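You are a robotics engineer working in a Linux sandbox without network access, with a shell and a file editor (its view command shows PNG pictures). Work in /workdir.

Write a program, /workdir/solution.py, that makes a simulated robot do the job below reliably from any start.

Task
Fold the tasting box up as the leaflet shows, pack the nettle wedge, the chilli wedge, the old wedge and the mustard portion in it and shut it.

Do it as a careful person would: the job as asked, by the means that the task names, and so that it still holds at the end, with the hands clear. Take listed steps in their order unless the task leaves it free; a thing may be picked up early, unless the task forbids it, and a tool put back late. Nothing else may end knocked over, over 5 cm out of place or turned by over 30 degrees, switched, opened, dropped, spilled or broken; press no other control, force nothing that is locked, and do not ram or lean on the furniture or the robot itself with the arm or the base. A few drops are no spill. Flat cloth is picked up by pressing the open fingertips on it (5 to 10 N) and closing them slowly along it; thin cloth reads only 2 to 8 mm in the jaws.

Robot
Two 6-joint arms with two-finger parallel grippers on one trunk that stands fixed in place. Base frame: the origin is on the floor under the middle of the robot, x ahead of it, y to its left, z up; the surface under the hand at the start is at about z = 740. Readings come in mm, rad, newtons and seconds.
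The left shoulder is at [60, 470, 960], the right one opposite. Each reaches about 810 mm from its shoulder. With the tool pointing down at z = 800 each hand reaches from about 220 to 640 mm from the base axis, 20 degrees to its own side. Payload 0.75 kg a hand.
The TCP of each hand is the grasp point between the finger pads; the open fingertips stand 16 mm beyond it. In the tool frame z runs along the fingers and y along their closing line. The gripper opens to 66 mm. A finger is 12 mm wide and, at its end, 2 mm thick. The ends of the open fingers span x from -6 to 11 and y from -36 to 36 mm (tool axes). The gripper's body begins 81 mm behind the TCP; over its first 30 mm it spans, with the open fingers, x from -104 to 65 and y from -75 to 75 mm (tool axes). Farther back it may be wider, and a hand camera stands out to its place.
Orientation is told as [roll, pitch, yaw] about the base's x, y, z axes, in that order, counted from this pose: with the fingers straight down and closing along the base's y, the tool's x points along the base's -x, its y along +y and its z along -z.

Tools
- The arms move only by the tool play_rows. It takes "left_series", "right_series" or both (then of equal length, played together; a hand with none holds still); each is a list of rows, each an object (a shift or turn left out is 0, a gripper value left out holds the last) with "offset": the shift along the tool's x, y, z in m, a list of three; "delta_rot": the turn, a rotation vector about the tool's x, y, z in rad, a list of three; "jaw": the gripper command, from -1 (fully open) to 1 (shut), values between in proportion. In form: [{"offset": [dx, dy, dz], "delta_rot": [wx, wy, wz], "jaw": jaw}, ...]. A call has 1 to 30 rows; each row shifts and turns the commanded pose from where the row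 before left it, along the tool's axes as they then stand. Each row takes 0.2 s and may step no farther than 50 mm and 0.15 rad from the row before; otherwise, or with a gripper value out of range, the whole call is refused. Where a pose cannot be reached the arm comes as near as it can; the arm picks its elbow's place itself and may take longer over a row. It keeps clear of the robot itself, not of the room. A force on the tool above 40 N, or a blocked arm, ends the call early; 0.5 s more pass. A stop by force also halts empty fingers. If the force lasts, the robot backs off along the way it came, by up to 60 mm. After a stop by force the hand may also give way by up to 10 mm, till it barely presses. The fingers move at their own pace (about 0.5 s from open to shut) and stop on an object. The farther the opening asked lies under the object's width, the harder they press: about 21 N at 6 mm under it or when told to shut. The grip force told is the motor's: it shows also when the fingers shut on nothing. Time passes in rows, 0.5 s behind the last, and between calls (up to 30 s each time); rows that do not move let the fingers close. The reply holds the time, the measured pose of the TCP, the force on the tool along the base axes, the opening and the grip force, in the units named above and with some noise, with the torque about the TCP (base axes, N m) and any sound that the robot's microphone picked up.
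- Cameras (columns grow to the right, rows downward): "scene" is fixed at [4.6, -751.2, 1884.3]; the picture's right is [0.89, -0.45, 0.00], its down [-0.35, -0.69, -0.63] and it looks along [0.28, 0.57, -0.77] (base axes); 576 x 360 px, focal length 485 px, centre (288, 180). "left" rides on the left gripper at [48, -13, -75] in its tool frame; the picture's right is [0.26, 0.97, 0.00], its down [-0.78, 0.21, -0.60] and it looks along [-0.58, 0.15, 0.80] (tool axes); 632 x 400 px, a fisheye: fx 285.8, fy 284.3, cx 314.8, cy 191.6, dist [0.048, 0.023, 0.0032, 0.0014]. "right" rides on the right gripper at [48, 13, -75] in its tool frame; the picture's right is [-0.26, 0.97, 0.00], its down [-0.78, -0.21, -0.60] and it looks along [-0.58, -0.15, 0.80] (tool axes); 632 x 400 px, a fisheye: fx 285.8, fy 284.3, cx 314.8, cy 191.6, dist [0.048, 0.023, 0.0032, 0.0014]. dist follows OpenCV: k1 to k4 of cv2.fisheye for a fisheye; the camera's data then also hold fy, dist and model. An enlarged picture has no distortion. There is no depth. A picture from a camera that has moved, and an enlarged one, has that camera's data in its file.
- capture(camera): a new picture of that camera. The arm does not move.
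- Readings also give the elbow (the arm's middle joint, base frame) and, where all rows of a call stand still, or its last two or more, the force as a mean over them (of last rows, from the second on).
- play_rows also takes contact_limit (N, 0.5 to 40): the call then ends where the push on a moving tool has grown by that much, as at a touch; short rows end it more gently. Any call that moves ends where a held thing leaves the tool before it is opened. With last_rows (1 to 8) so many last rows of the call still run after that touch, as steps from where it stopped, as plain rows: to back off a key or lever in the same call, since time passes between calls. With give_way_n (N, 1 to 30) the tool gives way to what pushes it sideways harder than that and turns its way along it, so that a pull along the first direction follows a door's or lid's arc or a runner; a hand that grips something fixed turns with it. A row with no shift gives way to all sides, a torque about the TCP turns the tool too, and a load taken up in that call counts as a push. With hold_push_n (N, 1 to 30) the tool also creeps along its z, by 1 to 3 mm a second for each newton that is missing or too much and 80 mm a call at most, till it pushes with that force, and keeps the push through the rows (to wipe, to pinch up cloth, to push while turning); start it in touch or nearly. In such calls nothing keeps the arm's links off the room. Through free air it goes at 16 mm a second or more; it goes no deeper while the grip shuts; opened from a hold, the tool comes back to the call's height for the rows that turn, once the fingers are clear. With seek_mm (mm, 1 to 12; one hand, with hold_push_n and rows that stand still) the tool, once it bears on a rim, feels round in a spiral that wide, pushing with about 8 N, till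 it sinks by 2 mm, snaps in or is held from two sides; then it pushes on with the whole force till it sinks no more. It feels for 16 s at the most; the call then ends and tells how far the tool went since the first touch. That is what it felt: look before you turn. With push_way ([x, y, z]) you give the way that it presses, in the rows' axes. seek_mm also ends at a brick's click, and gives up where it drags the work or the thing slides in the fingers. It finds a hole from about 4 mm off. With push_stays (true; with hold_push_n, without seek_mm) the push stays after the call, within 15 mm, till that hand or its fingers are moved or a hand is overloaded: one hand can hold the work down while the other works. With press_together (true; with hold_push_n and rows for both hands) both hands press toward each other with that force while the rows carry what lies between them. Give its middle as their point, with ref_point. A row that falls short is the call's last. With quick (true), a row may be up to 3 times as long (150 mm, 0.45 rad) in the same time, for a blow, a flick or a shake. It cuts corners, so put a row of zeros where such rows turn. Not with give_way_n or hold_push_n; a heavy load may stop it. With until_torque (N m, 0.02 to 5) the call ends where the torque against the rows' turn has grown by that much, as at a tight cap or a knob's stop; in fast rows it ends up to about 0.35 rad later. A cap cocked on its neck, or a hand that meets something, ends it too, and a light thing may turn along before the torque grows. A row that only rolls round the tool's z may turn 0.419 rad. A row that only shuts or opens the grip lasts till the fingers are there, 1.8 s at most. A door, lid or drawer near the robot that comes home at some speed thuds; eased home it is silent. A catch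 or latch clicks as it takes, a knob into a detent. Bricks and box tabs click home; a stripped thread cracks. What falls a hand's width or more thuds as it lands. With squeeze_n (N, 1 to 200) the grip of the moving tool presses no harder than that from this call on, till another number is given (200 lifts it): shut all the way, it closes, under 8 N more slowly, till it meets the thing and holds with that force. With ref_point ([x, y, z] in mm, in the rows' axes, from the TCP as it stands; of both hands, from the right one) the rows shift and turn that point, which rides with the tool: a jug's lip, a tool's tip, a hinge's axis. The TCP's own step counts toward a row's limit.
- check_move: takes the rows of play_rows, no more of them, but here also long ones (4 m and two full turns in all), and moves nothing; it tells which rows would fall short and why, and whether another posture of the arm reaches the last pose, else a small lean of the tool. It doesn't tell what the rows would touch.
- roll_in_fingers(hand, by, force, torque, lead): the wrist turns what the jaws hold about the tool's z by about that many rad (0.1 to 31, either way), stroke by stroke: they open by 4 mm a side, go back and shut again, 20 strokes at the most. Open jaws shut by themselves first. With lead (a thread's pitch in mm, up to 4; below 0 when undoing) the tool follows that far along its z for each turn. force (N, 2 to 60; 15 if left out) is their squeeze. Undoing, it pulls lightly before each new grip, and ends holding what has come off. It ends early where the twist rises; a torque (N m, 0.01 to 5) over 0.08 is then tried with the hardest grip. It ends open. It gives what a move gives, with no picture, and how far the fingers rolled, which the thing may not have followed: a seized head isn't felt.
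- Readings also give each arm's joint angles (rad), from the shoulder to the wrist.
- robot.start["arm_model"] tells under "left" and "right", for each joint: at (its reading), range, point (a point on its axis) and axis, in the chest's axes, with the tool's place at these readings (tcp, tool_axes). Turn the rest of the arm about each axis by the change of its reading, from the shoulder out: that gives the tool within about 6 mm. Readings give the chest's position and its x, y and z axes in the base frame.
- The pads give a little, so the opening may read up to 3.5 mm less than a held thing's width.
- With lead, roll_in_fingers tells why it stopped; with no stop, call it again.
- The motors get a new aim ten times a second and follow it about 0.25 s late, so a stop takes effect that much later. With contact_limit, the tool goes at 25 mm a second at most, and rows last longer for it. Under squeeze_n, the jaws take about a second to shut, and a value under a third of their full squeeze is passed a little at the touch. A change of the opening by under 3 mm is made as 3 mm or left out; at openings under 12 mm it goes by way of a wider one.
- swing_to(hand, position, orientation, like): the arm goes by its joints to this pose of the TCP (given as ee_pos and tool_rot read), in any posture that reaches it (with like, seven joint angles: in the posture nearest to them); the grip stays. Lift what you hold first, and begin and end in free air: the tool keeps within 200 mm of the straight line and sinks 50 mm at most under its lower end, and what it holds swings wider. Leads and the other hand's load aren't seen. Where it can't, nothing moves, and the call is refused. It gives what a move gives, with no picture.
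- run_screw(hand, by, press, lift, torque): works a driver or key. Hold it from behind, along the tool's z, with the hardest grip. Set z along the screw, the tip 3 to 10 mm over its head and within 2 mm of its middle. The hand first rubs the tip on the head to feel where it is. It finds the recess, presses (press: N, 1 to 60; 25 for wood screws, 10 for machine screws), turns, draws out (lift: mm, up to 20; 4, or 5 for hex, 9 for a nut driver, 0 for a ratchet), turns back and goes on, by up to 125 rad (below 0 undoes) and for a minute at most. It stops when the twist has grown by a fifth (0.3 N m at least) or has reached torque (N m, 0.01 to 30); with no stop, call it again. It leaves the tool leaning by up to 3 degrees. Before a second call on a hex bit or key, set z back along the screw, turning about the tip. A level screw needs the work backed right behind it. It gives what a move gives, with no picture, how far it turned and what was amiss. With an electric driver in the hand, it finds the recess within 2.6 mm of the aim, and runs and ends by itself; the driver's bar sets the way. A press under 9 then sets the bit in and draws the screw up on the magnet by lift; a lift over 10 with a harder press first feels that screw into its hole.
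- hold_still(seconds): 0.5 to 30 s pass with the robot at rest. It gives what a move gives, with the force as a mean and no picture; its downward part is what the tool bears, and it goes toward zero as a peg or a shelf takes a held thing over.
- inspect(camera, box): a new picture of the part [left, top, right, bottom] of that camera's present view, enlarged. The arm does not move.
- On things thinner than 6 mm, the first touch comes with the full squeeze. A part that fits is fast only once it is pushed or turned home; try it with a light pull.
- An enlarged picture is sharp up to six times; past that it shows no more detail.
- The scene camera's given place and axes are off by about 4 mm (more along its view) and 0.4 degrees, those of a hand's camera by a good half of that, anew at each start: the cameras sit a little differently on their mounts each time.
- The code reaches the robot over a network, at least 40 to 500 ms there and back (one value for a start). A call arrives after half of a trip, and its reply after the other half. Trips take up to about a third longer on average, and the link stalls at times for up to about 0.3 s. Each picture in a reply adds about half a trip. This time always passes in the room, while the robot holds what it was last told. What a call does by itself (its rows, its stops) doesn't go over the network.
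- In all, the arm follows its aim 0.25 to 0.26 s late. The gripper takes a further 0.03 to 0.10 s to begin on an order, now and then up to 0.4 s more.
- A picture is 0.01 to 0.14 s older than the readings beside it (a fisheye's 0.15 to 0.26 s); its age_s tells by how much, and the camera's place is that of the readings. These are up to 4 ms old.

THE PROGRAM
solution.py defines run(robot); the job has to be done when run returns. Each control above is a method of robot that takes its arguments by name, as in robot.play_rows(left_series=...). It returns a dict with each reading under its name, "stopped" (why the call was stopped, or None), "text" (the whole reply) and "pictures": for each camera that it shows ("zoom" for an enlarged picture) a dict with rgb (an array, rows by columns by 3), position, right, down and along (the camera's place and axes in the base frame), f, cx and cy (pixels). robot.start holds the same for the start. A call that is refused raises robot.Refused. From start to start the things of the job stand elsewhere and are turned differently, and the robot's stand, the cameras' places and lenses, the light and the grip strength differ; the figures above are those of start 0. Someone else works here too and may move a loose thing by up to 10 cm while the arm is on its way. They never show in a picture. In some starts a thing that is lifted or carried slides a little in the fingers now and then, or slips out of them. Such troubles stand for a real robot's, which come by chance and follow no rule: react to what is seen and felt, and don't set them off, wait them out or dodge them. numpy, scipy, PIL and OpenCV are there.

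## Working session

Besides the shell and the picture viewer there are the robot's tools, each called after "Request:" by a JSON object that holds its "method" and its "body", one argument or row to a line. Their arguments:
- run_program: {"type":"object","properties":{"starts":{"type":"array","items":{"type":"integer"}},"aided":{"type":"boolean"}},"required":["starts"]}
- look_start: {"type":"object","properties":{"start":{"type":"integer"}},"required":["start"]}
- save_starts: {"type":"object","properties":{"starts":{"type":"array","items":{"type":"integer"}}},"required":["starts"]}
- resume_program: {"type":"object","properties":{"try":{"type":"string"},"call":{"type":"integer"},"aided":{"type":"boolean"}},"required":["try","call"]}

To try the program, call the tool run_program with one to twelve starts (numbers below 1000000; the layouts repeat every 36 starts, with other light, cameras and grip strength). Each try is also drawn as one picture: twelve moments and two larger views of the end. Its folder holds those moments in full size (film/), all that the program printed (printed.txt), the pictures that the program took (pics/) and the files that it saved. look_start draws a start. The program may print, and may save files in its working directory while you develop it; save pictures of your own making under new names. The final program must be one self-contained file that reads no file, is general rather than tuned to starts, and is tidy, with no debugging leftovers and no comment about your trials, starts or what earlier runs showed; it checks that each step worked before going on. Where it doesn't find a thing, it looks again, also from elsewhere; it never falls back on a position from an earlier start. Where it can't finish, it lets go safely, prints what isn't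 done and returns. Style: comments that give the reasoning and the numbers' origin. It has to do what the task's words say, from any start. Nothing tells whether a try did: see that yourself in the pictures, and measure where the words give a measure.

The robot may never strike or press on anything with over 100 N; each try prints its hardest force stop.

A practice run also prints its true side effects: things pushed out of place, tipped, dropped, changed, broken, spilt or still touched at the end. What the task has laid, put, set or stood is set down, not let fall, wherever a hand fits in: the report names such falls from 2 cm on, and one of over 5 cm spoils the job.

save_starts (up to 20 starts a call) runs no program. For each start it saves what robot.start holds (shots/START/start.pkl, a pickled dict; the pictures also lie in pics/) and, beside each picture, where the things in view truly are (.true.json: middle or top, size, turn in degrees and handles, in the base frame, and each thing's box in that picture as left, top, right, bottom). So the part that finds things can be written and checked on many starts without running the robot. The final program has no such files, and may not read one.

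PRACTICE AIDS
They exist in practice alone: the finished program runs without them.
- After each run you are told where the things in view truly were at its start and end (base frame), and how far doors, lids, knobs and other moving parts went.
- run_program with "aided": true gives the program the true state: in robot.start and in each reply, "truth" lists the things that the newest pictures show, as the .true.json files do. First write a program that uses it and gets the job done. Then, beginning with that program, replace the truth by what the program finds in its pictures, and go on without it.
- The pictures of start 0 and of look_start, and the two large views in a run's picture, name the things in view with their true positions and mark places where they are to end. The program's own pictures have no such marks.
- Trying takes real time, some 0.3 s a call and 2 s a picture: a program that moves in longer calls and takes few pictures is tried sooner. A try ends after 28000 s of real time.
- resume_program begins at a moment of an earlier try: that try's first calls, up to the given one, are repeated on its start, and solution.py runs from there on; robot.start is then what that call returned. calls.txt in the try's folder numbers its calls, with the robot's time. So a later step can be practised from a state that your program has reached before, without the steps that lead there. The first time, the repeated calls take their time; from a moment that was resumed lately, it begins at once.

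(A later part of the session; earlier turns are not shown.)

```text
truly, parts that move: tasting box right front ear turns from 90 (shut) to 0 (open) degrees: -0 at the start, -48.5 to 150.5 on the way, 89.6 at the end; tasting box right back ear turns from 90 (shut) to 0 (open) degrees: 0 at the start, -48.4 to 155.3 on the way, 89.5 at the end; tasting box right lid wing turns from 90 (shut) to 0 (open) degrees: 0 at the start, 0 to 155.6 on the way, 90.8 at the end; tasting box front wall turns from 90 (shut) to 0 (open) degrees: -0 at the start, -0 to 90.5 on the way, 89.5 at the end; tasting box wall top turns from 90 (shut) to 0 (open) degrees: -0 at the start, -0.1 to 97.9 on the way, 88.3 at the end; tasting box inner wall turns from 90 (shut) to 0 (open) degrees: -0 at the start, -2.2 to 109.4 on the way, 90.9 at the end; tasting box right side turns from 90 (shut) to 0 (open) degrees: 0 at the start, 0 to 151.9 on the way, 89.3 at the end; tasting box back wall turns from 90 (shut) to 0 (open) degrees: -0 at the start, -0.2 to 90.5 on the way, 87.6 at the end
CHECKPOINT shut call 944
The box is folded, packed and shut.
END None 946 box [391.0, 7.0, 741.0] 1 t0 nS=89 fS=90? nFE=90 fFE=90? nBE=90 fBE=90 FW=90 WT=88 IW=91 BW=88 LID=93 nW=91 fW=92? FL=87

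start 50: the program ran to its end; ended at 981 s after 528 calls; force stops 0; side effects: none; picture: runs/086_start50/film.png
truly, at the start (base frame, mm): tasting box middle [412.0, -4.0, 741.0], turned 179.0 degrees; nettle wedge middle [637.0, 343.0, 752.0], turned 44.0 degrees; tasting box inside top [412.0, -6.0, 743.0], turned 179.0 degrees; chilli wedge middle [366.0, 346.0, 752.0], turned -72.0 degrees; old wedge middle [591.0, -335.0, 752.0], turned -16.0 degrees; mustard portion middle [565.0, -430.0, 752.0], turned 162.0 degrees; tasting box right front ear middle [296.0, 120.0, 741.0], turned to -0.0 degrees (shut 90.0, open 0.0); tasting box wall top middle [414.0, 149.0, 741.0], turned to -0.0 degrees (shut 90.0, open 0.0); tasting box front wall middle [414.0, 119.0, 741.0], turned to -0.0 degrees (shut 90.0, open 0.0); tasting box inner wall middle [415.0, 178.0, 741.0], turned to -0.0 degrees (shut 90.0, open 0.0); tasting box back wall middle [410.0, -128.0, 741.0], turned to -0.0 degrees (shut 90.0, open 0.0); tasting box lid middle [408.0, -246.0, 741.0], turned to 0.0 degrees (shut 90.0, open 0.0); tasting box right back ear middle [292.0, -125.0, 741.0], turned to 0.0 degrees (shut 90.0, open 0.0); tasting box right lid wing middle [301.0, -248.0, 741.0], turned to 0.0 degrees (shut 90.0, open 0.0); tasting box right side middle [294.0, -3.0, 741.0], turned to 0.0 degrees (shut 90.0, open 0.0); tasting box left back ear middle [528.0, -129.0, 741.0], turned to 0.0 degrees (shut 90.0, open 0.0)
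truly, at the end (base frame, mm): tasting box middle [391.0, 69.0, 742.0], turned 180.0 degrees; nettle wedge middle [637.0, 343.0, 752.0], turned 44.0 degrees; tasting box inside top [391.0, 67.0, 743.0], turned 180.0 degrees; chilli wedge middle [361.0, 388.0, 752.0], turned -2.0 degrees; old wedge middle [591.0, -335.0, 752.0], turned -16.0 degrees; mustard portion middle [565.0, -430.0, 752.0], turned 162.0 degrees; tasting box lid flap middle [389.0, -286.0, 742.0], turned to 0.0 degrees (shut 90.0, open 0.0); tasting box wall top middle [392.0, 198.0, 787.0], turned to 37.9 degrees (shut 90.0, open 0.0); tasting box inner wall middle [392.0, 173.0, 798.0], turned to 71.9 degrees (shut 90.0, open 0.0); tasting box front wall middle [392.0, 182.0, 763.0], turned to 51.9 degrees (shut 90.0, open 0.0); tasting box right front ear middle [329.0, 164.0, 768.0], turned to 86.9 degrees (shut 90.0, open 0.0); tasting box right lid wing middle [282.0, -176.0, 742.0], turned to 0.0 degrees (shut 90.0, open 0.0); tasting box left front ear middle [454.0, 163.0, 768.0], turned to 86.9 degrees (shut 90.0, open 0.0); tasting box lid middle [390.0, -173.0, 741.0], turned to -0.0 degrees (shut 90.0, open 0.0); tasting box left lid wing middle [498.0, -177.0, 742.0], turned to 0.0 degrees (shut 90.0, open 0.0); tasting box right side middle [299.0, 69.0, 768.0], turned to 89.4 degrees (shut 90.0, open 0.0)
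truly, parts that move: tasting box right front ear turns from 90 (shut) to 0 (open) degrees: -0 at the start, -45.1 to 151.4 on the way, 86.9 at the end; tasting box wall top turns from 90 (shut) to 0 (open) degrees: -0 at the start, -0.1 to 98.2 on the way, 37.9 at the end; tasting box front wall turns from 90 (shut) to 0 (open) degrees: -0 at the start, -0 to 90.5 on the way, 51.9 at the end; tasting box inner wall turns from 90 (shut) to 0 (open) degrees: -0 at the start, -0 to 123.3 on the way, 71.9 at the end; tasting box back wall turns from 90 (shut) to 0 (open) degrees: -0 at the start, -0 to -0 on the way, -0 at the end; tasting box lid turns from 90 (shut) to 0 (open) degrees: 0 at the start, 0 to 0 on the way, -0 at the end; tasting box right back ear turns from 90 (shut) to 0 (open) degrees: 0 at the start, -45.1 to 157 on the way, 91.8 at the end; tasting box right lid wing turns from 90 (shut) to 0 (open) degrees: 0 at the start, 0 to 0 on the way, 0 at the end
END None 528 box [391.0, 69.0, 742.0] 0 t0 nS=89 fS=89? nFE=87 fFE=87 nBE=92? fBE=94? FW=52 WT=38 IW=72

start 51: the program ran to its end; ended at 1595 s after 852 calls; force stops 0; side effects: none; picture: runs/086_start51/film.png
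truly, at the start (base frame, mm): tasting box middle [462.0, 97.0, 741.0], turned 150.0 degrees; nettle wedge middle [607.0, 357.0, 752.0], turned 92.0 degrees; tasting box inside top [461.0, 95.0, 743.0], turned 150.0 degrees; chilli wedge middle [437.0, 357.0, 752.0], turned 36.0 degrees; old wedge middle [628.0, -344.0, 752.0], turned -23.0 degrees; mustard portion middle [424.0, -311.0, 752.0], turned -35.0 degrees; tasting box right side middle [360.0, 156.0, 741.0], turned to 0.0 degrees (shut 90.0, open 0.0); tasting box right front ear middle [422.0, 262.0, 741.0], turned to -0.0 degrees (shut 90.0, open 0.0); tasting box lid middle [340.0, -112.0, 741.0], turned to -0.0 degrees (shut 90.0, open 0.0); tasting box lid flap middle [283.0, -210.0, 741.0], turned to 0.0 degrees (shut 90.0, open 0.0); tasting box front wall middle [524.0, 203.0, 741.0], turned to -0.0 degrees (shut 90.0, open 0.0); tasting box left lid wing middle [432.0, -169.0, 741.0], turned to 0.0 degrees (shut 90.0, open 0.0); tasting box right back ear middle [298.0, 50.0, 741.0], turned to 0.0 degrees (shut 90.0, open 0.0); tasting box right lid wing middle [245.0, -60.0, 741.0], turned to 0.0 degrees (shut 90.0, open 0.0); tasting box wall top middle [539.0, 229.0, 741.0], turned to -0.0 degrees (shut 90.0, open 0.0); tasting box back wall middle [400.0, -10.0, 741.0], turned to -0.0 degrees (shut 90.0, open 0.0)
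truly, at the end (base frame, mm): tasting box middle [391.0, 6.0, 741.0], turned -180.0 degrees; tasting box inside top [391.0, 4.0, 743.0], turned -180.0 degrees; tasting box wall top middle [391.0, 100.0, 795.0], turned to 87.1 degrees (shut 90.0, open 0.0); tasting box front wall middle [391.0, 103.0, 768.0], turned to 89.5 degrees (shut 90.0, open 0.0); tasting box inner wall middle [391.0, 96.0, 769.0], turned to 92.1 degrees (shut 90.0, open 0.0); tasting box lid flap middle [391.0, 91.0, 775.0], turned to 88.1 degrees (shut 90.0, open 0.0); tasting box right back ear middle [330.0, -88.0, 768.0], turned to 89.5 degrees (shut 90.0, open 0.0); tasting box back wall middle [392.0, -92.0, 768.0], turned to 87.6 degrees (shut 90.0, open 0.0); tasting box left back ear middle [454.0, -87.0, 768.0], turned to 89.5 degrees (shut 90.0, open 0.0); tasting box lid middle [391.0, -1.0, 796.0], turned to 91.5 degrees (shut 90.0, open 0.0); tasting box right lid wing middle [305.0, 2.0, 775.0], turned to 91.5 degrees (shut 90.0, open 0.0); tasting box right side middle [299.0, 5.0, 768.0], turned to 89.2 degrees (shut 90.0, open 0.0)
truly, parts that move: tasting box right side turns from 90 (shut) to 0 (open) degrees: 0 at the start, 0 to 151.1 on the way, 89.2 at the end; tasting box right front ear turns from 90 (shut) to 0 (open) degrees: -0 at the start, -46.3 to 150.1 on the way, 89.6 at the end; tasting box lid turns from 90 (shut) to 0 (open) degrees: -0 at the start, -0 to 91.5 on the way, 91.5 at the end; tasting box lid flap turns from 90 (shut) to 0 (open) degrees: 0 at the start, 0 to 122.7 on the way, 88.1 at the end; tasting box front wall turns from 90 (shut) to 0 (open) degrees: -0 at the start, -0 to 90.5 on the way, 89.5 at the end; tasting box left lid wing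 turns from 90 (shut) to 0 (open) degrees: 0 at the start, 0 to 158.7 on the way, 91.4 at the end; tasting box right back ear turns from 90 (shut) to 0 (open) degrees: 0 at the start, -46.3 to 153.7 on the way, 89.5 at the end; tasting box right lid wing turns from 90 (shut) to 0 (open) degrees: 0 at the start, 0 to 154.2 on the way, 91.5 at the end
CHECKPOINT shut call 850
The box is folded, packed and shut.
END None 852 box [391.0, 6.0, 741.0] 0 t0 nS=89 fS=90? nFE=90? fFE=90? nBE=90 fBE=90 FW=90 WT=87 IW=92 BW=88 LID=92 nW=92 fW=91? FL=88

start 52: the program ran to its end; ended at 1891 s after 896 calls; force stops 0; side effects: none; picture: runs/086_start52/film.png
truly, at the start (base frame, mm): tasting box middle [460.0, 68.0, 741.0], turned 171.0 degrees; nettle wedge middle [553.0, 407.0, 752.0], turned 50.0 degrees; tasting box inside top [460.0, 66.0, 743.0], turned 171.0 degrees; chilli wedge middle [323.0, 316.0, 752.0], turned -81.0 degrees; old wedge middle [634.0, -353.0, 752.0], turned 119.0 degrees; mustard portion middle [409.0, -389.0, 752.0], turned -67.0 degrees; tasting box right front ear middle [362.0, 207.0, 741.0], turned to -0.0 degrees (shut 90.0, open 0.0); tasting box wall top middle [483.0, 219.0, 741.0], turned to -0.0 degrees (shut 90.0, open 0.0); tasting box inner wall middle [488.0, 248.0, 741.0], turned to -0.0 degrees (shut 90.0, open 0.0); tasting box front wall middle [479.0, 190.0, 741.0], turned to -0.0 degrees (shut 90.0, open 0.0); tasting box right side middle [343.0, 86.0, 741.0], turned to 0.0 degrees (shut 90.0, open 0.0); tasting box right lid wing middle [316.0, -158.0, 741.0], turned to 0.0 degrees (shut 90.0, open 0.0); tasting box right back ear middle [325.0, -36.0, 741.0], turned to 0.0 degrees (shut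 90.0, open 0.0); tasting box lid middle [424.0, -171.0, 741.0], turned to 0.0 degrees (shut 90.0, open 0.0); tasting box left front ear middle [595.0, 171.0, 741.0], turned to -0.0 degrees (shut 90.0, open 0.0); tasting box back wall middle [441.0, -54.0, 741.0], turned to -0.0 degrees (shut 90.0, open 0.0)
truly, at the end (base frame, mm): tasting box middle [390.0, 7.0, 741.0], turned -179.0 degrees; tasting box inside top [390.0, 5.0, 743.0], turned -179.0 degrees; tasting box wall top middle [390.0, 100.0, 795.0], turned to 89.5 degrees (shut 90.0, open 0.0); tasting box front wall middle [390.0, 104.0, 768.0], turned to 89.5 degrees (shut 90.0, open 0.0); tasting box inner wall middle [390.0, 96.0, 768.0], turned to 89.8 degrees (shut 90.0, open 0.0); tasting box lid flap middle [390.0, 92.0, 771.0], turned to 87.1 degrees (shut 90.0, open 0.0); tasting box right back ear middle [329.0, -87.0, 768.0], turned to 89.5 degrees (shut 90.0, open 0.0); tasting box back wall middle [391.0, -91.0, 768.0], turned to 87.6 degrees (shut 90.0, open 0.0); tasting box left back ear middle [454.0, -86.0, 768.0], turned to 89.5 degrees (shut 90.0, open 0.0); tasting box lid middle [391.0, 0.0, 794.0], turned to 92.7 degrees (shut 90.0, open 0.0); tasting box right side middle [299.0, 6.0, 768.0], turned to 89.3 degrees (shut 90.0, open 0.0); tasting box right lid wing middle [304.0, 2.0, 773.0], turned to 92.6 degrees (shut 90.0, open 0.0)
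truly, parts that move: tasting box right front ear turns from 90 (shut) to 0 (open) degrees: -0 at the start, -44.9 to 153.9 on the way, 89.6 at the end; tasting box wall top turns from 90 (shut) to 0 (open) degrees: -0 at the start, -0.3 to 98.1 on the way, 89.5 at the end; tasting box inner wall turns from 90 (shut) to 0 (open) degrees: -0 at the start, -1.6 to 99.9 on the way, 89.8 at the end; tasting box front wall turns from 90 (shut) to 0 (open) degrees: -0 at the start, -0 to 90.5 on the way, 89.5 at the end; tasting box right side turns from 90 (shut) to 0 (open) degrees: 0 at the start, 0 to 150.8 on the way, 89.3 at the end; tasting box right lid wing turns from 90 (shut) to 0 (open) degrees: 0 at the start, 0 to 157.1 on the way, 92.6 at the end; tasting box right back ear turns from 90 (shut) to 0 (open) degrees: 0 at the start, -44.9 to 157.3 on the way, 89.5 at the end; tasting box lid turns from 90 (shut) to 0 (open) degrees: 0 at the start, -1.1 to 92.7 on the way, 92.7 at the end
CHECKPOINT shut call 894
The box is folded, packed and shut.
END None 896 box [390.0, 7.0, 741.0] 1 t0 nS=89 fS=90? nFE=90? fFE=90? nBE=90 fBE=90 FW=90 WT=90 IW=90 BW=88 LID=93 nW=93 fW=92? FL=87
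```

```bash
cd /workdir; wc -l dev/src/*.py; ls runs | tail -15
```

```text
    84 dev/src/10_base.py
   153 dev/src/20_arm.py
    75 dev/src/30_vision.py
    91 dev/src/35_box.py
   231 dev/src/40_blank.py
   126 dev/src/45_items.py
   263 dev/src/50_robot.py
   505 dev/src/60_fold.py
   272 dev/src/65_pack.py
   175 dev/src/70_job.py
    23 dev/src/80_run.py
   150 dev/src/90_dev.py
  2148 total
083_start69
084_start69
085_start69
086_start41
086_start42
086_start43
086_start44
086_start45
086_start46
086_start47
086_start48
086_start49
086_start50
086_start51
086_start52
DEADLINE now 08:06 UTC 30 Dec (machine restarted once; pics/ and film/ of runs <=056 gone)
Run 056: colour thresholds fail on starts 8, 14 (need adaptive). Straddle FAILS on 13 and 10 (fragile) -> try direct lift w/ holder and N~14. ck: 056_start13 call 74 ck_drag, 056_start10 call 82 ck_drag. dev/alltruth.pkl = truth of all 36 layouts.
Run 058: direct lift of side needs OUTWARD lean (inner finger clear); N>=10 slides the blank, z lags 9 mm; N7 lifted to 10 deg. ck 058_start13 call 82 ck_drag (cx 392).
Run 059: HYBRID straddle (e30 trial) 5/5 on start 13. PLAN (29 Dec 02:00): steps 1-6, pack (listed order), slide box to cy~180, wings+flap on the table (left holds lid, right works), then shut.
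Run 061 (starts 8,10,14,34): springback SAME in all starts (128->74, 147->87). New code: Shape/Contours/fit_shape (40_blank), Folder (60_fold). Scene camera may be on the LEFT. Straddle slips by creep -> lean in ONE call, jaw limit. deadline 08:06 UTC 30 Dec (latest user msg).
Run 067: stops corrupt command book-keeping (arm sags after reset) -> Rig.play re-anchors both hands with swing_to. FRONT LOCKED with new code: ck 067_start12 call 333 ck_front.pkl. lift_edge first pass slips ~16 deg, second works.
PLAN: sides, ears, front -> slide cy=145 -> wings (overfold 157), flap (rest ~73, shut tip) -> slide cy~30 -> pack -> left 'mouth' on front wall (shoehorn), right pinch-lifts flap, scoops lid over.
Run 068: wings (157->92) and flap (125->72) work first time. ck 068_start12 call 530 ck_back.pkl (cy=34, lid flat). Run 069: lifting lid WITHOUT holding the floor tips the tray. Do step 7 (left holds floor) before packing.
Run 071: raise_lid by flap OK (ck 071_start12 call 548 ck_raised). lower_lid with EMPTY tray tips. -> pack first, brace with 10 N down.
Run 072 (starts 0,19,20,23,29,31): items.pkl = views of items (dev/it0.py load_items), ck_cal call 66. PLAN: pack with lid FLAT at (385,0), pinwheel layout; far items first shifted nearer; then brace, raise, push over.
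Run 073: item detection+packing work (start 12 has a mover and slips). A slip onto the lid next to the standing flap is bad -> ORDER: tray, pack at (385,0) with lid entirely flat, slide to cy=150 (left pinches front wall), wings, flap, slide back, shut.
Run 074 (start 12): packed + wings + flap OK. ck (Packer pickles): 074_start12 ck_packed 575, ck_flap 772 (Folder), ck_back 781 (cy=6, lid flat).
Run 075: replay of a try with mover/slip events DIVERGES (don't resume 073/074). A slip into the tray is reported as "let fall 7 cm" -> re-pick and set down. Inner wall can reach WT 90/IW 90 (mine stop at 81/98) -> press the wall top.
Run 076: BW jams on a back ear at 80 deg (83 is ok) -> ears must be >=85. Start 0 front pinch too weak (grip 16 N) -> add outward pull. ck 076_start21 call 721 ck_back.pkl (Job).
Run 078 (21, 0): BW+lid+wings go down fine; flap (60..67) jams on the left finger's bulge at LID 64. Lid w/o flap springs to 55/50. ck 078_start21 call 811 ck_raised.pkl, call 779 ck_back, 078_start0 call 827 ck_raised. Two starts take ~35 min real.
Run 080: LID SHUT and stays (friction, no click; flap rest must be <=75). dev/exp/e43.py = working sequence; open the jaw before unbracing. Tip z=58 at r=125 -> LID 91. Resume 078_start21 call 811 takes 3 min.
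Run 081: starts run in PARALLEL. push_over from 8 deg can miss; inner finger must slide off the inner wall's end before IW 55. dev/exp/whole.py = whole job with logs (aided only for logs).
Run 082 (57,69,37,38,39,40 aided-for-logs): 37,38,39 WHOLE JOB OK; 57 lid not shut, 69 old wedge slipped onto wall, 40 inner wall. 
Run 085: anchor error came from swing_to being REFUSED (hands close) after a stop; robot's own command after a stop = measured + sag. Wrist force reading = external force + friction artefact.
```

```bash
cd /workdir; tail -40 runs/086_start42/log.txt | cut -c1-220
```

```text
cal 20 [17. 13. 21. 33. 32. 32. 18. 29. 21. 17. 23. 16. 23. 15. 19. 19. 22. 13. 15. 15.] [array([ 1.1, -0. , -0.2, -4.7, -1.3,  1.6, -5.1,  1.7,  0.6, -0.1,  0.1,  0.3,  2.9, -1. , -1.3,  0. ,  0. , -0. ]), array([-0. , 
   look nettle wedge [497.5 271.5] [(0.6, 'net', [496.0, 273.0, 7.0])]
   look nettle wedge [496. 273.] []
   put tip [486.4 272.6 838.7] true [532.0, 341.0, 752.0] y10.0 t0
   look nettle wedge [496. 273.] [(0.4, 'net', [543.0, 340.0, 11.0])]
   look nettle wedge [543.  340.5] [(0.58, 'net', [542.0, 340.0, 10.0])]
   look chilli wedge [310.5 376.5] [(0.8, 'chi', [311.0, 378.0, 328.0])]
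   look old wedge [ 346.  -447.5] [(0.73, 'old', [346.0, -447.0, 77.0])]
   look mustard portion [ 483.5 -400. ] [(0.86, 'mus', [483.0, -399.0, 0.0])]
   STOPPED the left hand cannot reach [524.  71. 859.]
SEE 120 [421.  -41.2 -34.5] n318  box [422.0, -38.0, 741.0] -34 t0
   STOPPED the left hand cannot reach [525.  70. 859.]
SEE 128 [421.4 -40.8 -34.5] n318  box [422.0, -38.0, 741.0] -34 t0
   STOPPED the left hand cannot reach [525.  70. 859.]
SEE 136 [421.2 -40.8 -34.6] n310  box [422.0, -38.0, 741.0] -34 t0
   STOPPED the left hand cannot reach [525.  70. 859.]
SEE 144 [421.1 -40.8 -34.5] n324  box [422.0, -38.0, 741.0] -34 t0
   STOPPED the left hand cannot reach [525.  70. 859.]
SEE 152 [421.2 -40.5 -34.5] n322  box [422.0, -38.0, 741.0] -34 t0
   STOPPED the left hand cannot reach [525.  70. 859.]
SEE 160 [421.1 -40.7 -34.5] n321  box [422.0, -38.0, 741.0] -34 t0
File "solution.py", line 1852, in bring
    self.keep_within(margin)
    ~~~~~~~~~~~~~~~~^^^^^^^^
  File "solution.py", line 1847, in keep_within
    self.until(lambda: np.abs((self.box.shape.place - self.place) * (1, 1, 200)).max() < margin,
    ~~~~~~~~~~^^^^^^^^^^^^^^^^^^^^^^^^^^^^^^^^^^^^^^^^^^^^^^^^^^^^^^^^^^^^^^^^^^^^^^^^^^^^^^^^^^
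               self.slide, 6, "the box would not slide into place")
               ^^^^^^^^^^^^^^^^^^^^^^^^^^^^^^^^^^^^^^^^^^^^^^^^^^^^
  File "solution.py", line 1840, in until
    raise Trouble(failure)
<run_path>.Trouble: the box would not slide into place

Not done: make room for the blank, fold the sides up, fold the ears in, lock the front wall, pack the portions, fold the wings and the flap in, shut the lid (the box would not slide into place).
END None 166 box [422.0, -38.0, 741.0] -34 t0 
```

```bash
cd /workdir; cat dev/src/10_base.py dev/src/20_arm.py dev/src/30_vision.py dev/src/35_box.py
```

```text
"""Fold the tasting box, pack it and shut it."""
import re

import cv2
import numpy as np
from scipy.ndimage import map_coordinates
from scipy.spatial.transform import Rotation

TABLE = 740.0            # height of the table top (mm), from the task sheet
UP, NONE = np.array([0.0, 0.0, 1.0]), np.zeros(3)
rad, deg = np.radians, np.degrees


class Trouble(Exception):
    """A step did not work, and trying again would not help."""


class Stopped(Trouble):
    """The robot ended a move early."""


# ---------------------------------------------------------------------------------------------
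# Poses are 4 x 4 matrices in mm.
# ---------------------------------------------------------------------------------------------

def vec(*a):
    return np.array(a, float)


def unit(v):
    v = np.asarray(v, float)
    return v / (np.linalg.norm(v, axis=-1, keepdims=True) + 1e-12)


def turn(w):
    """Rotation matrix of a rotation vector."""
    return cv2.Rodrigues(np.array(w, float))[0]


def turn_of(R):
    return Rotation.from_matrix(R).as_rotvec()


def pose(p=(0, 0, 0), R=None):
    T = np.eye(4)
    T[:3, 3] = p
    if R is not None:
        T[:3, :3] = R
    return T


def inverse(T):
    return pose(-T[:3, :3].T @ T[:3, 3], T[:3, :3].T)


def apply(T, X):
    return np.asarray(X, float) @ T[:3, :3].T + T[:3, 3]


def about(point, w):
    """The turn by the rotation vector w about a point."""
    R = turn(w)
    return pose(point - R @ point, R)


def small(x, point=np.zeros(3)):
    """A correction of x[:3] mm and x[3:] degrees about a point."""
    return pose(x[:3]) @ about(point, rad(x[3:]))


def flat(x, y, yaw):
    """The frame of something that lies on the table."""
    return pose((x, y, TABLE), turn(UP * yaw))


def between(A, B, s):
    return pose(A[:3, 3] + s * (B[:3, 3] - A[:3, 3]),
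                A[:3, :3] @ turn(s * turn_of(A[:3, :3].T @ B[:3, :3])))


def gap(A, B):
    """Distance (mm) and angle (rad) between two poses."""
    return (np.linalg.norm(A[:3, 3] - B[:3, 3]),
            np.linalg.norm(turn_of(A[:3, :3].T @ B[:3, :3])))


# ---------------------------------------------------------------------------------------------
# The arms
# ---------------------------------------------------------------------------------------------

HANDS = ("left", "right")
OTHER = {"left": "right", "right": "left"}
TOOL_DOWN = np.diag([-1.0, 1.0, -1.0])      # the tool's axes at roll = pitch = yaw = 0
UPPER_ARM = vec(59.5, 0, 300)               # link lengths, from robot.start["arm_model"]
FOREARM, WRIST_TO_TCP = 300.0, 199.8
Q_MIN = vec(-3.054, -1.815, 0.035, -3.054, -1.833, -3.054)
Q_MAX = vec(3.054, 1.222, 3.107, 3.054, 2.199, 3.054)
TIP = vec(2.5, 0, 16)                       # middle of the shut fingertips, in the tool frame
# Each joint sags under the weight that it bears, and stops short of its command by its friction,
# which grows with that weight. The numbers are fitted to the joints' readings in free air; with
# them in the command, the tool's error falls from 8 mm to 1 mm.
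WEIGHTS = vec(2.26 / 300, 4.66 / 300, 1.0)            # of elbow, wrist (per mm) and hand
SAG = rad([0, 0.13, 0.13, 0.45, 0.33, 0])             # per unit of their moment
FRICTION, FRICTION_BY_SAG = rad([0.26, 0.16, 0.17, 0.07, 0.05, 0.31]), 0.47
STIFFNESS = 1000 * vec(90, 265, 240, 55, 100, 30)     # N mm per rad, from pressing on a table


def about_y(a):
    c, s = np.cos(a), np.sin(a)
    return np.array([[c, 0, s], [0, 1, 0], [-s, 0, c]])


def about_z(a):
    c, s = np.cos(a), np.sin(a)
    return np.array([[c, -s, 0], [s, c, 0], [0, 0, 1]])


class Arm:
    """Kinematics and state of one arm.

    `nominal` poses are those that the robot reads and is commanded in. True poses follow from
    them by `error`: six joint offsets, the pose of the arm's foot and that of its camera.
    """

    def __init__(self, name, start):
        self.name = name
        self.side = 1 if name == "left" else -1
        self.shoulder = vec(60, 470 * self.side, 960)
        self.signs = vec(-self.side, 1, 1, -self.side, 1, -self.side)
        self.error = np.zeros(18)
        self.read(start)
        self.mount = inverse(self.nominal(self.q)) @ camera_pose(start["pictures"][name])
        self.bias = np.zeros(6)             # what the command has to make up for besides sag
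        self.jaw = 66.0
        self.restart(self.nominal(self.q), self.q)

    def restart(self, command, aim):
        self.command = command              # the pose that the robot adds the next row to
        self.aim = aim                      # where the joints are meant to be
        self.push = np.zeros(3)             # the force that the fingertips are meant to push with
        self.strain = np.zeros(6)           # how far the command lies beyond the aim for that
        self.way = np.zeros(6)              # the way each joint last went, -1 to 1

    def read(self, reply):
        name = self.name
        R = Rotation.from_euler("xyz", reply[name + "_tool_rot"]).as_matrix() @ TOOL_DOWN
        joints = np.array(reply[name + "_joint angles"])[[0, 1, 3, 4, 5, 6]] * self.signs
        # The pose is read more finely than the joints, but fixes them badly near a singularity.
        q = self.joints_for(pose(reply[name + "_ee_pos"], R), joints)
        self.q = q if q is not None and np.abs(q - joints).max() < 0.005 else joints
        self.width = reply[name + "_gripper_width"]
        self.force = np.array(reply[name + "_wrist_force"])

    def links(self, q):
        """Elbow, wrist and the tool's axes."""
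        A = about_z(q[0]) @ about_y(q[1])
        B = A @ about_y(q[2])
        elbow = self.shoulder + A @ UPPER_ARM
        return elbow, elbow + B[:, 2] * FOREARM, B @ about_z(q[3]) @ about_y(q[4]) @ about_z(q[5])

    def nominal(self, q):
        _, wrist, R = self.links(q)
        return pose(wrist + R[:, 2] * WRIST_TO_TCP, R)

    def joints_for(self, T, near):
        """Elbow-up joints for a nominal pose, the wrist as near as can be to `near`."""
        w = T[:3, 3] - WRIST_TO_TCP * T[:3, 2] - self.shoulder
        upper, crook = np.linalg.norm(UPPER_ARM), np.arctan2(UPPER_ARM[0], UPPER_ARM[2])
        c = (w @ w - upper ** 2 - FOREARM ** 2) / (2 * upper * FOREARM)
        if abs(c) > 1:
            return None
        bend = np.arccos(c)
        q1 = np.arctan2(w[1], w[0])
        q2 = (np.arctan2(np.hypot(w[0], w[1]), w[2]) - crook
              - np.arctan2(FOREARM * np.sin(bend), upper + FOREARM * c))
        q3 = bend + crook
        M = (about_z(q1) @ about_y(q2 + q3)).T @ T[:3, :3]
        both = [vec(q1, q2, q3, np.arctan2(s * M[1, 2], s * M[0, 2]),
                    s * np.arccos(np.clip(M[2, 2], -1, 1)), np.arctan2(s * M[2, 1], -s * M[2, 0]))
                for s in (1, -1)]
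        return both[0] if near is None else min(both, key=lambda q: np.abs(q - near).sum())

    def tool(self, q=None, error=None):
        """The tool's true pose."""
        e = self.error if error is None else error
        return small(e[6:12], self.shoulder) @ self.nominal((self.q if q is None else q) + rad(e[:6]))

    def camera(self, q, error=None):
        e = self.error if error is None else error
        return self.tool(q, e) @ self.mount @ small(e[12:])

    def tip(self):
        return apply(self.tool(), TIP)

    def solve(self, T, near=None):
        """The joints, as they are read, that put the tool truly at T; None if there are none."""
        offsets = rad(self.error[:6])
        q = self.joints_for(inverse(small(self.error[6:12], self.shoulder)) @ T,
                            None if near is None else near + offsets)
        if q is None:
            return None
        q = q - offsets
        # With the elbow straighter than 0.2 rad, the allowance for friction would be out of reach.
        fits = (q > Q_MIN + 0.03).all() and (q < Q_MAX - 0.03).all() and q[2] > 0.4
        return q if fits else None

    def loads(self, q, push):
        """How far the joints give under the arm's weight, and under a push of the fingertips."""
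        def energies(q):
            elbow, wrist, R = self.links(q)
            tip = wrist + R @ (TIP + UP * WRIST_TO_TCP)
            return vec(WEIGHTS @ (elbow[2], wrist[2], R[2, 2]), tip @ push)

        slopes = (np.array([energies(q + d) for d in np.eye(6) * 1e-4]) - energies(q)) / 1e-4
        return slopes[:, 0] * SAG, slopes[:, 1] / STIFFNESS

    def idle(self, q):
        """The command that keeps the joints at q, with no push."""
        return self.nominal(q + self.loads(q, NONE)[0] + self.bias)

    def row(self, q, jaw=None, push=None):
        """The row that takes the joints to q, and pushes there. It moves the book-keeping on."""
        self.push = np.zeros(3) if push is None else push
        sag, strain = self.loads(q, self.push)
        self.way = np.clip(self.way + (q + strain - self.aim - self.strain) / rad(0.08), -1, 1)
        self.aim, self.strain = q, strain
        friction = FRICTION + FRICTION_BY_SAG * np.abs(sag + strain)
        command = self.nominal(q + sag + strain + friction * self.way + self.bias)
        # A row may be 50 mm and 0.15 rad long; the next one makes up for what is cut off.
        command = between(self.command, command, 1 / max(1, *np.divide(gap(self.command, command), (49, 0.147))))
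        step = inverse(self.command) @ command
        self.command = command
        row = {"offset": (step[:3, 3] / 1000).tolist(), "delta_rot": turn_of(step[:3, :3]).tolist()}
        if jaw is not None and jaw != self.jaw:
            self.jaw = jaw
            row["jaw"] = float(np.clip(1 - jaw / 33, -1, 1))
        return row


# ---------------------------------------------------------------------------------------------
# Pictures
# ---------------------------------------------------------------------------------------------

# Colours are told by log(red / green) and log(blue / green), which shade hardly changes. Each
# picture is balanced so that the table has its usual colour, the mean over many lights.
TABLE_HUE, CARD_HUE = vec(-0.27, -0.20), vec(0.13, -0.28)


def camera_pose(picture):
    R = np.stack([picture["right"], picture["down"], picture["along"]], 1)
    return pose(picture["position"], Rotation.from_matrix(R).as_matrix())


class View:
    """A picture, the true pose T of its camera, and the colour measures taken from it.

    `mount` is the camera's pose on its tool, if it rides on one.
    """

    def __init__(self, picture, T, mount=None):
        self.lens = {k: picture[k] for k in ("f", "fy", "cx", "cy", "dist") if k in picture}
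        self.T, self.mount = T, mount
        self.rgb = cv2.GaussianBlur(picture["rgb"].astype(np.float32), (0, 0), 0.7)
        logs = np.log(self.rgb + 4)
        self.light = logs.mean(2)
        self.hue = logs[..., ::2] - logs[..., 1:2]
        # Where the table has to be, it is the greenest thing of any size.
        hues = np.stack([self.on_table(self.hue[..., k], (300, 600), 560)[2].ravel() for k in (0, 1)], 1)
        lights = self.on_table(self.light, (300, 600), 560)[2].ravel()
        hues, lights = hues[lights > np.log(60)], lights[lights > np.log(60)]
        self.table_light = np.log(120)
        if len(hues) > 50:
            table = hues[:, 0] < np.percentile(hues[:, 0], 5) + 0.1
            cast = np.median(hues[table], 0) - TABLE_HUE
            if cast[0] < 0.22:
                self.hue, self.table_light = self.hue - cast, np.median(lights[table])
        # Red against blue, scaled to 0 on the table and 1 on card; the grey robot reads 0.15.
        self.card = (self.hue - TABLE_HUE) @ (1, -1) / ((CARD_HUE - TABLE_HUE) @ (1, -1))
        # Green against red: 1 on the table, 0 on card and 0.3 on grey.
        self.green = (CARD_HUE[0] - self.hue[..., 0]) / (CARD_HUE[0] - TABLE_HUE[0])

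    def project(self, X, T=None):
        T = self.T if T is None else T
        Y = (X - T[:3, 3]) @ T[:3, :3]
        lens = self.lens
        if lens.get("dist") is not None:
            r = np.hypot(Y[..., 0], Y[..., 1]) + 1e-9
            t = np.arctan2(r, Y[..., 2])
            s = t * np.polyval(np.r_[lens["dist"][::-1], 1], t * t) / r
        else:
            s = 1 / np.maximum(Y[..., 2], 1.0)
        return np.stack([lens["f"] * Y[..., 0] * s + lens["cx"],
                         lens.get("fy", lens["f"]) * Y[..., 1] * s + lens["cy"]], -1)

    def sample(self, image, px):
        """The image's values at pixels; nan outside it."""
        return map_coordinates(image, [px[..., 1] - 0.5, px[..., 0] - 0.5], order=1, cval=np.nan)

    def unhidden(self, X):
        """Which points are sure not to be hidden by the robot: those above or between the open
        fingers, whose lower edges run from x = -8 at the tips back at a slope of 0.36."""
        if self.mount is None:
            return np.zeros(len(X), bool)
        eye, rays = self.mount[:3, 3], (X - self.T[:3, 3]) @ self.T[:3, :3] @ self.mount[:3, :3].T
        edge = vec(1, 0, -0.36)
        reach = (vec(-8, 0, 16) - eye) @ edge / np.minimum(rays @ edge, -1e-6)
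        return (rays[:, 0] > -0.36 * rays[:, 2]) | (np.abs(eye[1] + reach * rays[:, 1]) < 29)

    def on_table(self, image, depth=(100, 900), width=760, cell=4.0):
        """An image laid onto the table's plane: the cells' x and y, and the values."""
        x, y = np.meshgrid(np.arange(*depth, cell), np.arange(-width, width, cell), indexing="ij")
        return x, y, self.sample(image, self.project(np.stack([x, y, np.full_like(x, TABLE)], -1)))


# ---------------------------------------------------------------------------------------------
# The box as a set of hinged panels
# ---------------------------------------------------------------------------------------------
# The box frame has its origin on the table under the middle of the box's floor. Its u axis
# points away from the robot and v to the robot's left, where the front wall is. The sizes are
# measured in pictures of the flat blank.

CARD = 2.8               # thickness of the card (mm); it hinges about its middle
U, V = vec(1, 0, 0), vec(0, 1, 0)


def crease(origin, out):
    """The frame of a crease: x points out along its flat panel, y along the crease, z up."""
    return pose(origin, np.stack([out, np.cross(UP, out), UP], 1))


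class Panel:
    def __init__(self, parent, at, out, corners):
        self.parent = parent
        self.crease = crease((*at, 0), out)
        self.corners = np.c_[corners, np.zeros(len(corners))]
        self.length = ((self.corners - self.crease[:3, 3]) @ out).max()
        edges = np.roll(self.corners, -1, 0) - self.corners
        self.outward = unit(np.cross(edges, UP))
        self.outward *= np.sign(self.outward[0] @ (self.corners[0] - self.corners.mean(0)))
        self.bounds = (self.outward * self.corners).sum(1)
        # Points every 5 mm along the edges, in the middle of the card, and the ways out from them.
        rim = [(corner + unit(edge) * s + UP * CARD / 2, out)
               for corner, edge, out in zip(self.corners, edges, self.outward)
               for s in np.arange(4, np.linalg.norm(edge) - 3.9, 5)]
        self.rim, self.rim_out = np.reshape(rim, (-1, 2, 3)).transpose(1, 0, 2)
        grid = np.mgrid[-150:150:3.0, -380:220:3.0, CARD / 2:CARD:CARD].reshape(3, -1).T
        self.face = grid[(grid @ self.outward.T < self.bounds).all(1)]


def strip(*half):
    """An outline that is the same on both sides of the v axis."""
    return list(half) + [(-u, v) for u, v in half[::-1]]


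PANELS = {
    "floor": Panel(None, (0, 0), V, strip((91.5, -96.5), (91.5, 96.5))),
    "front": Panel("floor", (0, 96.5), V, strip((91.5, 96.5), (91.5, 149.6))),
    "top": Panel("front", (0, 149.6), V, strip((89, 149.6), (89, 156.4))),
    "inner": Panel("top", (0, 156.4), V, strip((89, 156.4), (86.5, 209.4))),
    "back": Panel("floor", (0, -96.5), -V, strip((91.5, -149.5), (91.5, -96.5))),
    "lid": Panel("back", (0, -149.5), -V, strip((87, -332.7), (87, -149.5))),
    "flap": Panel("lid", (0, -332.7), -V, strip((70.5, -377.3), (82.5, -332.7))),
}
for where, s in (("near", -1), ("far", 1)):
    PANELS[where + " side"] = Panel("floor", (91.5 * s, 0), U * s, np.multiply(
        [(91.5, -93.2), (145, -93.2), (145, 93.2), (91.5, 93.2)], (s, 1)))
    for end, t in (("front", 1), ("back", -1)):
        PANELS[f"{where} {end} ear"] = Panel(where + " side", (118 * s, 93.2 * t), V * t, np.multiply(
            [(94, 93.2), (143.2, 93.2), (143.2, 133.5), (133, 153.5), (94, 153.5)], (s, t)))
    PANELS[where + " tab"] = Panel("inner", (50 * s, 209.4), V, np.multiply(
        [(34, 209.4), (67, 209.4), (66, 212.4), (35, 212.4)], (s, 1)))
    PANELS[where + " wing"] = Panel("lid", (87 * s, -240), U * s, np.multiply(
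        [(87, -326), (132.4, -307.6), (132.4, -203), (122, -184), (112, -170), (100, -158),
         (87, -154.3)], (s, 1)))


def folded(angles):
    """For each panel, the move from its place in the flat blank to where the angles put it."""
    moves = {None: np.eye(4)}
    for name, panel in PANELS.items():
        hinge = panel.crease[:3, 3] + UP * CARD / 2
        moves[name] = moves[panel.parent] @ about(hinge, -panel.crease[:3, 1] * rad(angles.get(name, 0)))
    return moves


class Shape:
    """The box as it stands: its place (x, y, yaw) and the angles of its creases in degrees."""

    def __init__(self, place, angles=()):
        self.place, self.angles = np.array(place, float), dict(angles)
        self.frame = flat(*place)

    def moves(self):
        return {name: self.frame @ move for name, move in folded(self.angles).items() if name}

    def values(self, free):
        return np.r_[self.place[:2], deg(self.place[2]), [self.angles.get(name, 0) for name in free]]

    def with_values(self, free, x):
        return Shape((x[0], x[1], rad(x[2])), {**self.angles, **dict(zip(free, x[3:]))})

    def corners(self):
        return np.vstack([apply(move, PANELS[name].corners) for name, move in self.moves().items()])
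```

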